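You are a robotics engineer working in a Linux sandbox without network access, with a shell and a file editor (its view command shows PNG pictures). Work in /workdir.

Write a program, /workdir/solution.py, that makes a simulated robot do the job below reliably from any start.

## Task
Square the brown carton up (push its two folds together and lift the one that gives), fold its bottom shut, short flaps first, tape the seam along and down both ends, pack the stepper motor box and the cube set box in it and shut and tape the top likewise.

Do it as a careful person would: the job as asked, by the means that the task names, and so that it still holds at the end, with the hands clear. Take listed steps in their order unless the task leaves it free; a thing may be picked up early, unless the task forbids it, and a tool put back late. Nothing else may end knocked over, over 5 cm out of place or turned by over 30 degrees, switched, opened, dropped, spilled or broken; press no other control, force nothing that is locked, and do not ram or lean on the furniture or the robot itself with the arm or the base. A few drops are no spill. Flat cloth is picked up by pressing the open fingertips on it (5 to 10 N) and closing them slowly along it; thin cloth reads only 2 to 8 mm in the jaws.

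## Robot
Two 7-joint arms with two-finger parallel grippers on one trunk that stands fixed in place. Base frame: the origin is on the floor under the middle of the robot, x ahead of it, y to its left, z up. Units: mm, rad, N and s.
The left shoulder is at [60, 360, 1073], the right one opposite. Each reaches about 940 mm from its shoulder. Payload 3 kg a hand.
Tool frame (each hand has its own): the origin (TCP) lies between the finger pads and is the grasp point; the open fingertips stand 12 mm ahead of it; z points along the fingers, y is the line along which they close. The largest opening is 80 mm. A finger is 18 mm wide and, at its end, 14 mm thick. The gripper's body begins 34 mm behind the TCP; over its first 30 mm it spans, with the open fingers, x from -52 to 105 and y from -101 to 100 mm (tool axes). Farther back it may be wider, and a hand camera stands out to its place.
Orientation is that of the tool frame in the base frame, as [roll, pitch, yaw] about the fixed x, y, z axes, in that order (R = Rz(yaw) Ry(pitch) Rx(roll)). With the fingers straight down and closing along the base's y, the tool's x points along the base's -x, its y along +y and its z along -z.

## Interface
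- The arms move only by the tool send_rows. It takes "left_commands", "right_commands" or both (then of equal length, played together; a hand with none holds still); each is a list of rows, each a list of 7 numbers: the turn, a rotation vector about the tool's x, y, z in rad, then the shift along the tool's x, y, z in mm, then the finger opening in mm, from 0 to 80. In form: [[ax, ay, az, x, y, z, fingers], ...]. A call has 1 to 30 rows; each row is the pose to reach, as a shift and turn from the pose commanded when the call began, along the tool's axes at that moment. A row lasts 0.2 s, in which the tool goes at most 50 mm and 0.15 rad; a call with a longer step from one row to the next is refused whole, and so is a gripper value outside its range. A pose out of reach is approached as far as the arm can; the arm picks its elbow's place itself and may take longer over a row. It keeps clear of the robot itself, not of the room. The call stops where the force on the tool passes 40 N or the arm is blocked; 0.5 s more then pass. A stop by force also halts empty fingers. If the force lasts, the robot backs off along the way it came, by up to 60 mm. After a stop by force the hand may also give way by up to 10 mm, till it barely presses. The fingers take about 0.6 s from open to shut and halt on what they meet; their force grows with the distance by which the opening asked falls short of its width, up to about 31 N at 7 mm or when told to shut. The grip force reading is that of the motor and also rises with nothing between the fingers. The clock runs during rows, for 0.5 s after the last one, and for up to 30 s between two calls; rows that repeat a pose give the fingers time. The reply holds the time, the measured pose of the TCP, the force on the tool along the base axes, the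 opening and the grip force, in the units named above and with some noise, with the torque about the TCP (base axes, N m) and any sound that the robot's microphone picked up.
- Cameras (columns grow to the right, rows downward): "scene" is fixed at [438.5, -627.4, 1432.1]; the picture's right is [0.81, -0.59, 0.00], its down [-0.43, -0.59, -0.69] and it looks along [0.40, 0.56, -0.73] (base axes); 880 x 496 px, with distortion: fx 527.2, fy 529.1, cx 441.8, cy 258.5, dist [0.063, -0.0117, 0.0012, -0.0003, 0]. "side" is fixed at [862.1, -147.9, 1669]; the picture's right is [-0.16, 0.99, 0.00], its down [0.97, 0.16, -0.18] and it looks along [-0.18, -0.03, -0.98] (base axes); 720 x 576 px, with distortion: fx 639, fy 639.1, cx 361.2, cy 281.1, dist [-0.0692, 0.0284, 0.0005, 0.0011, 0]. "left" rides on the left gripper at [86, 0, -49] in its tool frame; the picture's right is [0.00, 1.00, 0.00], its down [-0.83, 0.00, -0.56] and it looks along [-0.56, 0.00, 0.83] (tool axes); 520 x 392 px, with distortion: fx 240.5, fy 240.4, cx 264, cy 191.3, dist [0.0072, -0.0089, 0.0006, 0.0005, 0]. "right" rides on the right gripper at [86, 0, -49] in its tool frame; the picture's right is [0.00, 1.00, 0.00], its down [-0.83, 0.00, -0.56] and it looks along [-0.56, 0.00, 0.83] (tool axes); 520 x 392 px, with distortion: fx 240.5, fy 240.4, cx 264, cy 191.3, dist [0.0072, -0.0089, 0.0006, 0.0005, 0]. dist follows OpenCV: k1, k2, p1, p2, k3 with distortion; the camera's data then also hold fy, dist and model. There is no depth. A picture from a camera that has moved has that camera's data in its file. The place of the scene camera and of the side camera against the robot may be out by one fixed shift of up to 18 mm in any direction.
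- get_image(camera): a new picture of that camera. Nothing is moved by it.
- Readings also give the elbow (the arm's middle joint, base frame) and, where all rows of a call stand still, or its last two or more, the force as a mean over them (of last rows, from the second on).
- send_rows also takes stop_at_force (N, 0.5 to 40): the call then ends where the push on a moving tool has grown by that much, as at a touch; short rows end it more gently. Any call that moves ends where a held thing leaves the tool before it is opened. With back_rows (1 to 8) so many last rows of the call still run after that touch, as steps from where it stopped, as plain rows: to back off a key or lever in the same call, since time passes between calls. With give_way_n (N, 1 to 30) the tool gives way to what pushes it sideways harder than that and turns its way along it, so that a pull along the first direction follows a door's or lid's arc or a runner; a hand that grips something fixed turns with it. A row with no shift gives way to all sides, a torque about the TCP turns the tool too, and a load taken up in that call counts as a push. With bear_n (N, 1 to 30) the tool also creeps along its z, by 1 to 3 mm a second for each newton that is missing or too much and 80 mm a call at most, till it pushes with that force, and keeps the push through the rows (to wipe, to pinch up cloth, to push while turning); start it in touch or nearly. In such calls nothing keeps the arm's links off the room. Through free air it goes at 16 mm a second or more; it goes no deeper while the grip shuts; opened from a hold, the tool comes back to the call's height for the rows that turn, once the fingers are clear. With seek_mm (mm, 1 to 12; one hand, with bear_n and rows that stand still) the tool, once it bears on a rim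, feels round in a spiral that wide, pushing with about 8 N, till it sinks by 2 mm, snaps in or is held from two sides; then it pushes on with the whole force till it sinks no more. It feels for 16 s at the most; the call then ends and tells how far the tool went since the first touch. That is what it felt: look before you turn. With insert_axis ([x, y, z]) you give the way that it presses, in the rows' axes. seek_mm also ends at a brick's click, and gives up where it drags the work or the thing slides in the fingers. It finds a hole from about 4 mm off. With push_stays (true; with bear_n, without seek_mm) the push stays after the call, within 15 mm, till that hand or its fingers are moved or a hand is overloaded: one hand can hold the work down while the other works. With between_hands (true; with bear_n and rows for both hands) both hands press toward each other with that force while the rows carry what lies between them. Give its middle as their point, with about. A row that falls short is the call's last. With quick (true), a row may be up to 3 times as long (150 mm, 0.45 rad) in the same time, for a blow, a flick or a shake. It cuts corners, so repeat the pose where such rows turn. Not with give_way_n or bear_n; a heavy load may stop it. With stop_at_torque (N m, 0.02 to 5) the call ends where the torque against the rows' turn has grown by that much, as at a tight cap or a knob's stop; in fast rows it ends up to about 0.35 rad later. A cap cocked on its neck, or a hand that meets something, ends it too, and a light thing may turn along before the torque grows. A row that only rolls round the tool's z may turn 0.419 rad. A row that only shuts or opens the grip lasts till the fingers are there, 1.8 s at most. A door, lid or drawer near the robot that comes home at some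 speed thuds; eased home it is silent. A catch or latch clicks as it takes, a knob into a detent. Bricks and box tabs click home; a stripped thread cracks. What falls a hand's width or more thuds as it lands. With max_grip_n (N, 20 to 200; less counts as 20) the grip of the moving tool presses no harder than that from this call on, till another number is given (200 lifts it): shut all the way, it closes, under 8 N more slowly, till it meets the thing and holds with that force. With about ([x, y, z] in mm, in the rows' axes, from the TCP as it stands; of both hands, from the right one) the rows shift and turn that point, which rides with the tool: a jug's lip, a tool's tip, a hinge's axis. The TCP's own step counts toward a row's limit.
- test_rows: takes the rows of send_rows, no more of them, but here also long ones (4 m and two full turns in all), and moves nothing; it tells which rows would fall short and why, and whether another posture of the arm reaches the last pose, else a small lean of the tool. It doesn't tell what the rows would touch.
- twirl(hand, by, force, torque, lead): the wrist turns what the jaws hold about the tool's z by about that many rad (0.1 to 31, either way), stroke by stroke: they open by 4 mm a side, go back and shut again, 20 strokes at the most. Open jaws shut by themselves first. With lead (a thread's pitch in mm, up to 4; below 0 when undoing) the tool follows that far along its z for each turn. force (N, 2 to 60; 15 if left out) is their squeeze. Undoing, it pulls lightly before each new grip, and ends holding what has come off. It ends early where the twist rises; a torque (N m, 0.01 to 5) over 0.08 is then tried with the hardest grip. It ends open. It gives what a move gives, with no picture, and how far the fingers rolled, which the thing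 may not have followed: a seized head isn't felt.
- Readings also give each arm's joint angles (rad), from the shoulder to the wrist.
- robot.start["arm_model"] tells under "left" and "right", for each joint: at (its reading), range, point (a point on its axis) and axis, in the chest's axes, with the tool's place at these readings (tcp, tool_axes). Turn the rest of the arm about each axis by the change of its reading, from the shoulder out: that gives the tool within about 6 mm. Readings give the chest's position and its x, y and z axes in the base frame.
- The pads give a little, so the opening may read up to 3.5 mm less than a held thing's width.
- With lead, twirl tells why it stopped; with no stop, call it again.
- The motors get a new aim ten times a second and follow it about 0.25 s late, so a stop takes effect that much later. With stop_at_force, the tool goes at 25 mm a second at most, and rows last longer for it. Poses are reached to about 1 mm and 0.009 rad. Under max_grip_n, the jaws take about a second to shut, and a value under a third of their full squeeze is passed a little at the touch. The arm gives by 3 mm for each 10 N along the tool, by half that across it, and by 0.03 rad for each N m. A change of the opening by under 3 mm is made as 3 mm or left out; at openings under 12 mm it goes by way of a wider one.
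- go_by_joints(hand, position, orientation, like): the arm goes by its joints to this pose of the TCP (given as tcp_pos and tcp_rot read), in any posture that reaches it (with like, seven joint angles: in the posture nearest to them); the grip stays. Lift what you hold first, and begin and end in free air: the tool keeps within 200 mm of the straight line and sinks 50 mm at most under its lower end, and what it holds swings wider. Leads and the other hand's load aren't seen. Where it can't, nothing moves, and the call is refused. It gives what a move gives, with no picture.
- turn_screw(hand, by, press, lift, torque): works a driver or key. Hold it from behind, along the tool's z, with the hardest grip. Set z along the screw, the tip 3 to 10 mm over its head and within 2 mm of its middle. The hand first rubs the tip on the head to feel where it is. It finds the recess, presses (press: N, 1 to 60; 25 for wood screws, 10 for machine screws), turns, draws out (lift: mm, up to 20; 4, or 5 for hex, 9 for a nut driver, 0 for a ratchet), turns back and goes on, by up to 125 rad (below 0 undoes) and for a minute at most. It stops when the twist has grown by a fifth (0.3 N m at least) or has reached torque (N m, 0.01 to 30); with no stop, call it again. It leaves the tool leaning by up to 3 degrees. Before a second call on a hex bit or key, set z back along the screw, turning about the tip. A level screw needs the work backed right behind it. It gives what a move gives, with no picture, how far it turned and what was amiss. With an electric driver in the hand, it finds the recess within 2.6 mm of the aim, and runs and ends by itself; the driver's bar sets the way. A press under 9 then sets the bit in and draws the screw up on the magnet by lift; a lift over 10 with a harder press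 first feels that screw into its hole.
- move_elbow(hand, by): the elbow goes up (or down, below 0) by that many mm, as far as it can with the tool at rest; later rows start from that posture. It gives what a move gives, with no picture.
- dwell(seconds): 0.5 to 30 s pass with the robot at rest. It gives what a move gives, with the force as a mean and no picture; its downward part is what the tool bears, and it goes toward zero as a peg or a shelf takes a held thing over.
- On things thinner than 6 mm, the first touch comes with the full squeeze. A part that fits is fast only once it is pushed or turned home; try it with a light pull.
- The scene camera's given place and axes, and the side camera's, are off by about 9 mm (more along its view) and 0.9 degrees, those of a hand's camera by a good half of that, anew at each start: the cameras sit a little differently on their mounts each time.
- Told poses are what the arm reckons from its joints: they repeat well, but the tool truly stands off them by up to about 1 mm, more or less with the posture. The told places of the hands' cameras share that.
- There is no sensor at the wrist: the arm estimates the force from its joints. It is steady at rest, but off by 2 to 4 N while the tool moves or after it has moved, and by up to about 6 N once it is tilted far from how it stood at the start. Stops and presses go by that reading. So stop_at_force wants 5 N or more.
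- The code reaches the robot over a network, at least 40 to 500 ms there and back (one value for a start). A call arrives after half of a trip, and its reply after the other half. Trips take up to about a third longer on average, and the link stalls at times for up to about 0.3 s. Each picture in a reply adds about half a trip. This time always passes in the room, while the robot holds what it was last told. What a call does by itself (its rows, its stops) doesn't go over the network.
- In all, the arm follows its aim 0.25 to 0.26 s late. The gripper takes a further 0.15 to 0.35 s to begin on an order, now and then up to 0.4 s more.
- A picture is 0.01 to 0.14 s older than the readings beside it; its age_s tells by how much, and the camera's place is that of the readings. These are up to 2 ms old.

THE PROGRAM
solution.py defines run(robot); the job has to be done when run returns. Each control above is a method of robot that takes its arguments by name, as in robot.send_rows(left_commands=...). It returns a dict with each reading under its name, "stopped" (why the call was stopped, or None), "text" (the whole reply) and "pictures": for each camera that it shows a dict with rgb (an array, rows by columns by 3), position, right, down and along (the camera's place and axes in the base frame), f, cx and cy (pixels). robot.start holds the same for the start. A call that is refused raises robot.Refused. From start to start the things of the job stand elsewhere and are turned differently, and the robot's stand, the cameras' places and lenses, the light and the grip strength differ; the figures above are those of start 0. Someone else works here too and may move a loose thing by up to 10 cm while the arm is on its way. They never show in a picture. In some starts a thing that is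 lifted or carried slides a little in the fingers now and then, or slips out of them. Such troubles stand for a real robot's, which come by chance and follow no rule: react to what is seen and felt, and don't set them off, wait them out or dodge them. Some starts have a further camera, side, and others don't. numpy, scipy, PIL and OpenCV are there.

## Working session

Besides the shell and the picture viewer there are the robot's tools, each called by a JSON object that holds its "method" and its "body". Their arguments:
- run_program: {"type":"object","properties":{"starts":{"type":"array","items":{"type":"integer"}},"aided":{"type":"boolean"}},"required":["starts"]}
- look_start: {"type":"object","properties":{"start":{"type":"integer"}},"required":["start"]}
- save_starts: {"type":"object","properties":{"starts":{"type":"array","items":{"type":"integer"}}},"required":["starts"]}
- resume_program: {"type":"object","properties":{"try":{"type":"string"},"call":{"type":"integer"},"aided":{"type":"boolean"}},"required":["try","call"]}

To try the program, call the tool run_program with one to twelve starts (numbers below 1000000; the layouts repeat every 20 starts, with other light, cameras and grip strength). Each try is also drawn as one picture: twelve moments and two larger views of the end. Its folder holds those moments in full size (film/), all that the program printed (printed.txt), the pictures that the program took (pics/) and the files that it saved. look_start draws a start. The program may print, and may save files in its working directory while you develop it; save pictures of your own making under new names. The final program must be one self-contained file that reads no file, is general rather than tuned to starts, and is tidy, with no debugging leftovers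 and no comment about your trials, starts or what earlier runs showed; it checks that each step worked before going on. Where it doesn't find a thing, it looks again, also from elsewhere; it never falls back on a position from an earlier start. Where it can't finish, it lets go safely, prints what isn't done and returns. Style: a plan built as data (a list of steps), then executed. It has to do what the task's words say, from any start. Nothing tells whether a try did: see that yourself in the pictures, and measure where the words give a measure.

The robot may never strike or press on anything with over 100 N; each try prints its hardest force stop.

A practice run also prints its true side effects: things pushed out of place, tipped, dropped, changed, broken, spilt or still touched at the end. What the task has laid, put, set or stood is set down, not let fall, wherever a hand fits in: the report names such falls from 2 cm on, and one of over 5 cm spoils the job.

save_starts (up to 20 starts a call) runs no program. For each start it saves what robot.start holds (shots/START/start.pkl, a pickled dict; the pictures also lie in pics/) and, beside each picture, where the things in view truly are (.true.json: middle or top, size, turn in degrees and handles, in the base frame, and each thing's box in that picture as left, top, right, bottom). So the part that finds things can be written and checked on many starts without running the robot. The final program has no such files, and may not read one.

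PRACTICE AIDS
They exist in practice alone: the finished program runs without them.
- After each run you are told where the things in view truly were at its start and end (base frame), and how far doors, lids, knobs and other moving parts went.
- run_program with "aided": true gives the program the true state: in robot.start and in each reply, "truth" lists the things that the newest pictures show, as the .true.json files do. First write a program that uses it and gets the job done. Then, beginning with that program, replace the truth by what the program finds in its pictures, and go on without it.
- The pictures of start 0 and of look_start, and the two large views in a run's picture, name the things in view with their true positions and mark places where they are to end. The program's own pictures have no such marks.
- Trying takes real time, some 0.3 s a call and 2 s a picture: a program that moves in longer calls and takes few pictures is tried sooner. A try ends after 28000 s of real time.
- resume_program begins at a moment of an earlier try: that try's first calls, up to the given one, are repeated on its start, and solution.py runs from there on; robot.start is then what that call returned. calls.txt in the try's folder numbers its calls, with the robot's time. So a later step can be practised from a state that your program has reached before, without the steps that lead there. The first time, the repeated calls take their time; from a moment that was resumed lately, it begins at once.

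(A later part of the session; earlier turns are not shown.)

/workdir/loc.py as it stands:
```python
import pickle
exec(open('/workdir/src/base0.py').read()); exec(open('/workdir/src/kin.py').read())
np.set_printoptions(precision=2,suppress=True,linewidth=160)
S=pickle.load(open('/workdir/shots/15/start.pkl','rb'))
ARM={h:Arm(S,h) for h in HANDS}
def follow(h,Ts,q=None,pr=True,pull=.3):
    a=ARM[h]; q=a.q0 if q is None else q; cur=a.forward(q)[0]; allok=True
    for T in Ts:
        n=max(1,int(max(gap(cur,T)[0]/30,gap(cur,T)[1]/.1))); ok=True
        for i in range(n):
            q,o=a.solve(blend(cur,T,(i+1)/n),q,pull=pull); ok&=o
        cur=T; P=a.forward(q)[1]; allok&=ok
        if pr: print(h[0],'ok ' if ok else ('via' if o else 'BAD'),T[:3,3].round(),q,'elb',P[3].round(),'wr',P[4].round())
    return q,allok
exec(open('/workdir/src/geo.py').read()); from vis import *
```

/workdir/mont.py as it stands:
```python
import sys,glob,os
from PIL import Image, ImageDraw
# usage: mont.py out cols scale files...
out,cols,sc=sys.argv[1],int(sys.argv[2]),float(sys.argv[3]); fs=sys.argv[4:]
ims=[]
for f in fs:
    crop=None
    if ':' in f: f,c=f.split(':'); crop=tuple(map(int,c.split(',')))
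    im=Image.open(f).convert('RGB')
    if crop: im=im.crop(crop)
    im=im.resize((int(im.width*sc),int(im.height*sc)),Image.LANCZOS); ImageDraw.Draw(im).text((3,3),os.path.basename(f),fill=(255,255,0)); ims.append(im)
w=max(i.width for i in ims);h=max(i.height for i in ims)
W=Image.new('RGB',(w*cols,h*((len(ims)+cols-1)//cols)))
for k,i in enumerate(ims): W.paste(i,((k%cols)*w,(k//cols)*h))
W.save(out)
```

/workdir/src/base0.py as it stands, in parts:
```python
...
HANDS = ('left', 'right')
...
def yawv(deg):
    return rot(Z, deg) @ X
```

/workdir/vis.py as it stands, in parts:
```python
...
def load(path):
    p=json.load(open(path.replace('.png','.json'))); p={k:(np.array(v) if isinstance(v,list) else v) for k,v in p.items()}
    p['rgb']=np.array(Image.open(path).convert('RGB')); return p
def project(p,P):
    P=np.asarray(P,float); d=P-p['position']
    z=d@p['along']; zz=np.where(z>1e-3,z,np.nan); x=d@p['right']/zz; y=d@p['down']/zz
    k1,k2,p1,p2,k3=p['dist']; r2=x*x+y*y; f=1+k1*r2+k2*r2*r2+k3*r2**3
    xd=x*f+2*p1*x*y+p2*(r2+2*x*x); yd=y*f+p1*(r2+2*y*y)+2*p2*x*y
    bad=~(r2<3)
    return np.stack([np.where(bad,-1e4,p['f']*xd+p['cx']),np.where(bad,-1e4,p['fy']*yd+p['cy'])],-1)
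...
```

View /workdir/tmp/m.png

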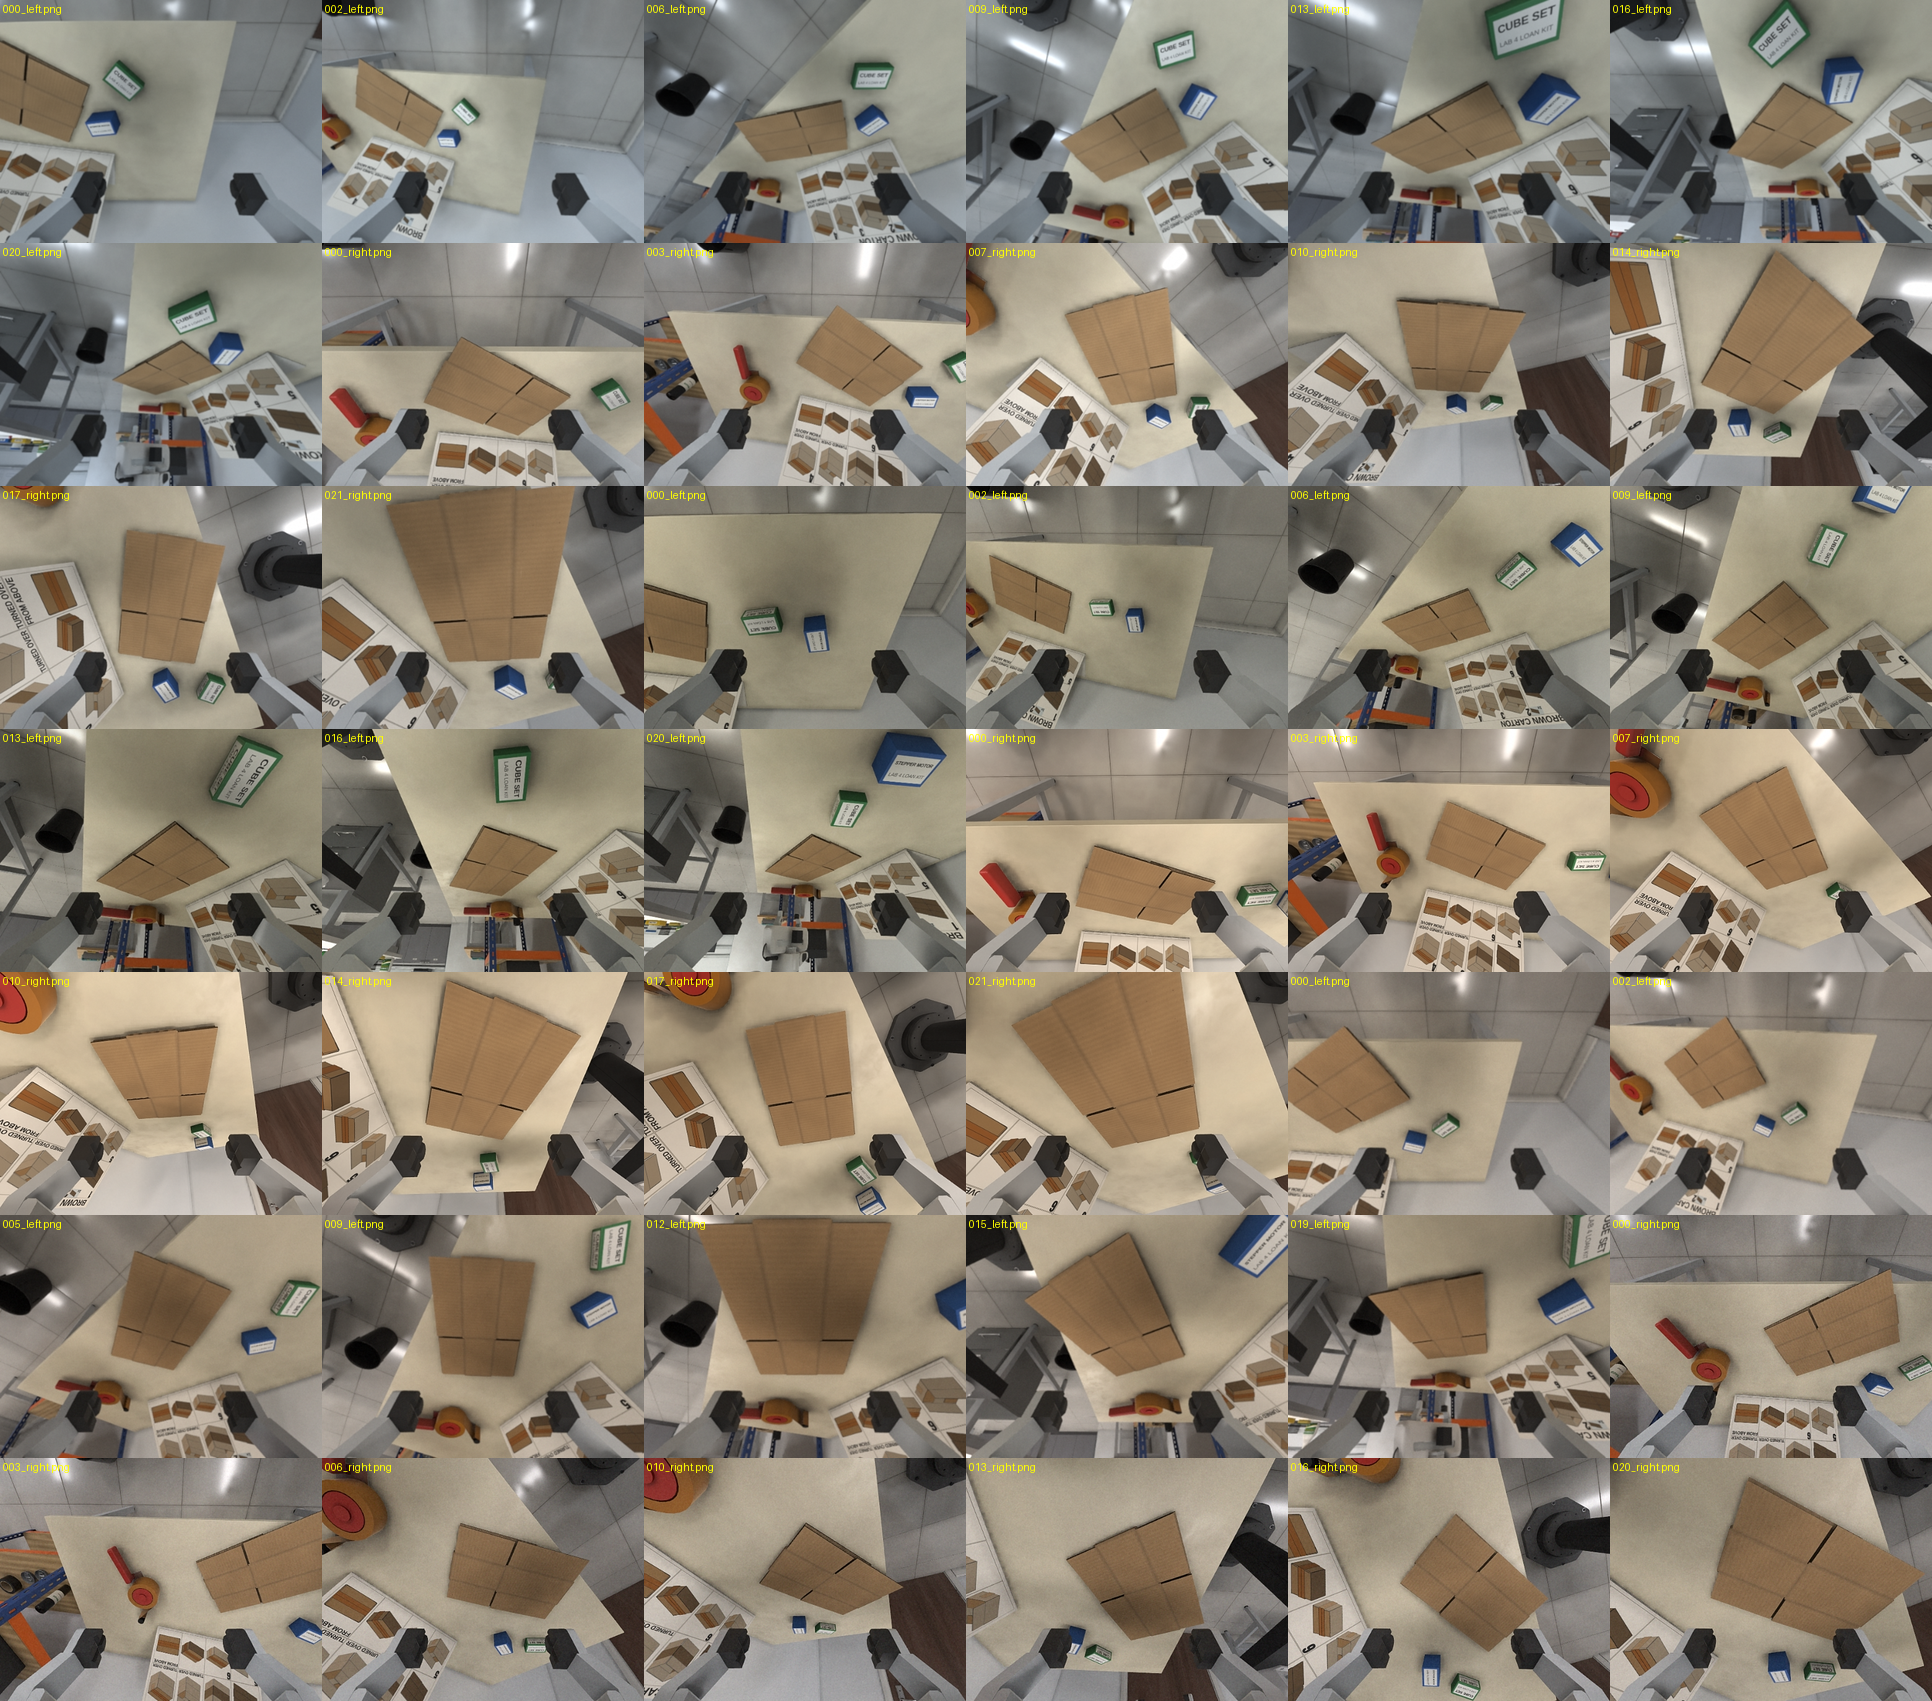

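```bash
cd /workdir; cat > tmp/col.py <<'E'
exec(open('loc.py').read())
import json,glob
def lc(rgb):
    f=np.log(rgb.astype(float)+4); return np.stack([f[...,0]-f[...,1],f[...,2]-f[...,1],f.mean(-1)],-1)
def samp(p,P):
    uv=project(p,P).round().astype(int); ok=(uv[:,0]>5)&(uv[:,0]<515)&(uv[:,1]>5)&(uv[:,1]<260)
    return lc(cv2.GaussianBlur(p['rgb'],(0,0),.8))[uv[ok,1],uv[ok,0]]
g=np.random.default_rng(0)
for i in range(20):
    st=pickle.load(open(f'shots/{i}/start.pkl','rb')); th={}
    for f in glob.glob(f'shots/{i}/pics/*.true.json'):
        for t in json.load(open(f))['things']: th[t['name']]=t
    t=th['brown carton left wall']; yaw=th['brown carton inside']['yaw']; xc=yawv(yaw); yb=np.cross(xc,Z); c=np.array(t['centre'])+100*xc
    for h in HANDS:
        p=st['pictures'][h]; u=g.uniform(-1,1,(3000,2))
        A=samp(p,c+u[:,:1]*150*xc+u[:,1:]*95*yb)
        P=np.c_[740+u[:,0]*120,-100+u[:,1]*350,np.full(3000,740)]; d=P-c; P=P[(abs(d@xc)>195)|(abs(d@yb)>140)]
        T=samp(p,P)
        if len(A)<50 or len(T)<50: continue
        m=np.median(T,0); mad=lambda a:1.48*np.median(abs(a-np.median(a,0)),0)
        print(i,h[0],'table',m,mad(T),'carton',np.median(A,0)-m,mad(A))
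E
python tmp/col.py
```

```text
0 l table [-0.01 -0.09  4.91] [0.01 0.01 0.13] carton [ 0.17 -0.18 -0.27] [0.01 0.01 0.03]
0 r table [ 0.04 -0.12  5.07] [0.01 0.01 0.18] carton [ 0.17 -0.19 -0.33] [0.01 0.01 0.04]
1 l table [ 0.   -0.12  5.03] [0.01 0.01 0.15] carton [ 0.17 -0.18 -0.27] [0.01 0.01 0.02]
1 r table [ 0.04 -0.12  5.1 ] [0.01 0.01 0.12] carton [ 0.17 -0.19 -0.26] [0.01 0.01 0.04]
2 l table [ 0.05 -0.09  5.1 ] [0.02 0.05 0.21] carton [ 0.18 -0.22 -0.41] [0.01 0.01 0.02]
2 r table [ 0.01 -0.03  4.78] [0.01 0.01 0.12] carton [ 0.2  -0.28 -0.24] [0.01 0.01 0.03]
3 l table [ 0.05 -0.17  4.92] [0.01 0.01 0.07] carton [ 0.17 -0.19 -0.29] [0.01 0.01 0.02]
3 r table [ 0.08 -0.16  4.96] [0.01 0.01 0.1 ] carton [ 0.17 -0.2  -0.32] [0.01 0.01 0.02]
4 l table [ 0.08 -0.17  5.23] [0.01 0.01 0.07] carton [ 0.17 -0.19 -0.34] [0.   0.01 0.03]
4 r table [ 0.07 -0.17  4.99] [0.01 0.02 0.1 ] carton [ 0.18 -0.2  -0.34] [0.01 0.01 0.03]
5 l table [ 0.05 -0.18  4.93] [0.01 0.01 0.13] carton [ 0.17 -0.18 -0.3 ] [0.01 0.01 0.03]
5 r table [ 0.06 -0.18  4.81] [0.01 0.01 0.15] carton [ 0.18 -0.19 -0.32] [0.01 0.01 0.08]
6 r table [ 0.02 -0.09  5.19] [0.01 0.01 0.06] carton [ 0.17 -0.19 -0.46] [0.01 0.01 0.03]
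7 l table [ 0.05 -0.16  5.08] [0.01 0.01 0.15] carton [ 0.16 -0.19 -0.23] [0.01 0.01 0.02]
7 r table [ 0.05 -0.16  5.08] [0.01 0.01 0.12] carton [ 0.15 -0.2  -0.34] [0.01 0.01 0.03]
8 l table [ 0.09 -0.17  4.99] [0.01 0.01 0.13] carton [ 0.17 -0.18 -0.28] [0.01 0.01 0.03]
8 r table [ 0.06 -0.13  5.03] [0.01 0.01 0.11] carton [ 0.17 -0.18 -0.34] [0.01 0.01 0.03]
9 r table [ 0.02 -0.15  5.14] [0.02 0.02 0.06] carton [ 0.17 -0.22 -0.39] [0.01 0.01 0.02]
10 l table [ 0.04 -0.15  4.97] [0.01 0.01 0.17] carton [ 0.17 -0.19 -0.26] [0.01 0.01 0.02]
10 r table [ 0.03 -0.12  4.98] [0.01 0.01 0.13] carton [ 0.17 -0.18 -0.29] [0.01 0.01 0.03]
11 l table [ 0.02 -0.13  5.22] [0.01 0.01 0.16] carton [ 0.16 -0.2  -0.28] [0.   0.01 0.02]
11 r table [ 0.05 -0.14  5.15] [0.02 0.02 0.22] carton [ 0.15 -0.19 -0.21] [0.   0.01 0.02]
12 l table [ 0.06 -0.11  4.96] [0.01 0.01 0.08] carton [ 0.16 -0.19 -0.28] [0.01 0.01 0.03]
12 r table [ 0.07 -0.11  5.18] [0.01 0.01 0.04] carton [ 0.15 -0.19 -0.3 ] [0.01 0.01 0.03]
13 l table [ 0.05 -0.18  4.81] [0.01 0.01 0.22] carton [ 0.17 -0.19 -0.26] [0.01 0.01 0.03]
13 r table [ 0.09 -0.17  5.21] [0.   0.01 0.14] carton [ 0.17 -0.2  -0.42] [0.01 0.01 0.03]
14 l table [ 0.07 -0.22  5.09] [0.01 0.01 0.05] carton [ 0.17 -0.2  -0.41] [0.01 0.01 0.03]
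14 r table [ 0.03 -0.15  5.28] [0.   0.01 0.07] carton [ 0.17 -0.19 -0.43] [0.01 0.01 0.02]
15 l table [ 0.05 -0.16  4.9 ] [0.01 0.01 0.07] carton [ 0.17 -0.18 -0.3 ] [0.01 0.01 0.03]
15 r table [ 0.   -0.13  4.87] [0.01 0.01 0.11] carton [ 0.17 -0.18 -0.32] [0.01 0.01 0.05]
16 l table [ 0.04 -0.12  5.22] [0.01 0.01 0.08] carton [ 0.17 -0.19 -0.36] [0.01 0.01 0.02]
16 r table [ 0.06 -0.13  5.06] [0.01 0.01 0.1 ] carton [ 0.18 -0.2  -0.39] [0.01 0.01 0.02]
17 l table [ 0.03 -0.11  4.92] [0.01 0.01 0.12] carton [ 0.17 -0.2  -0.32] [0.01 0.01 0.03]
17 r table [ 0.03 -0.12  5.09] [0.01 0.01 0.06] carton [ 0.16 -0.2  -0.36] [0.01 0.01 0.02]
18 l table [ 0.07 -0.15  4.93] [0.01 0.01 0.1 ] carton [ 0.18 -0.19 -0.31] [0.01 0.01 0.03]
18 r table [ 0.08 -0.13  5.05] [0.01 0.01 0.06] carton [ 0.17 -0.2  -0.35] [0.01 0.01 0.06]
19 l table [ 0.03 -0.1   5.13] [0.   0.01 0.13] carton [ 0.17 -0.18 -0.36] [0.01 0.01 0.02]
19 r table [ 0.05 -0.13  5.15] [0.01 0.01 0.18] carton [ 0.17 -0.2  -0.36] [0.   0.01 0.02]
```

```bash
cd /workdir
python - <<'E'
exec(open('loc.py').read())
import json,glob
for r in ('runs/032_start13','runs/032_start8'):
    print(sorted(glob.glob(r+'/pics/*right.png')))
print(glob.glob('runs/01[5-9]*/pics/*right.png')[-12:], glob.glob('runs/023*/pics/*right.png'))
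E
python mont.py tmp/m.png 3 1.2 runs/032_start13/pics/003_right.png runs/032_start13/pics/007_right.png runs/032_start8/pics/006_right.png $(ls runs/023*/pics/*right.png | tail -1) $(ls runs/022*/pics/*right.png | tail -1) $(ls runs/018*/pics/*right.png | tail -1)
```

```text
['runs/032_start13/pics/000_right.png', 'runs/032_start13/pics/003_right.png', 'runs/032_start13/pics/007_right.png', 'runs/032_start13/pics/010_right.png', 'runs/032_start13/pics/014_right.png', 'runs/032_start13/pics/017_right.png', 'runs/032_start13/pics/021_right.png']
['runs/032_start8/pics/000_right.png', 'runs/032_start8/pics/003_right.png', 'runs/032_start8/pics/006_right.png', 'runs/032_start8/pics/010_right.png', 'runs/032_start8/pics/013_right.png', 'runs/032_start8/pics/016_right.png', 'runs/032_start8/pics/020_right.png']
['runs/018_start15/pics/094_right.png', 'runs/018_start15/pics/108_right.png', 'runs/018_start15/pics/114_right.png', 'runs/016_start15/pics/099_right.png', 'runs/016_start15/pics/105_right.png', 'runs/016_start15/pics/085_right.png', 'runs/015_start15/pics/116_right.png', 'runs/015_start15/pics/096_right.png', 'runs/015_start15/pics/110_right.png'] ['runs/023_start15/pics/215_right.png']
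```

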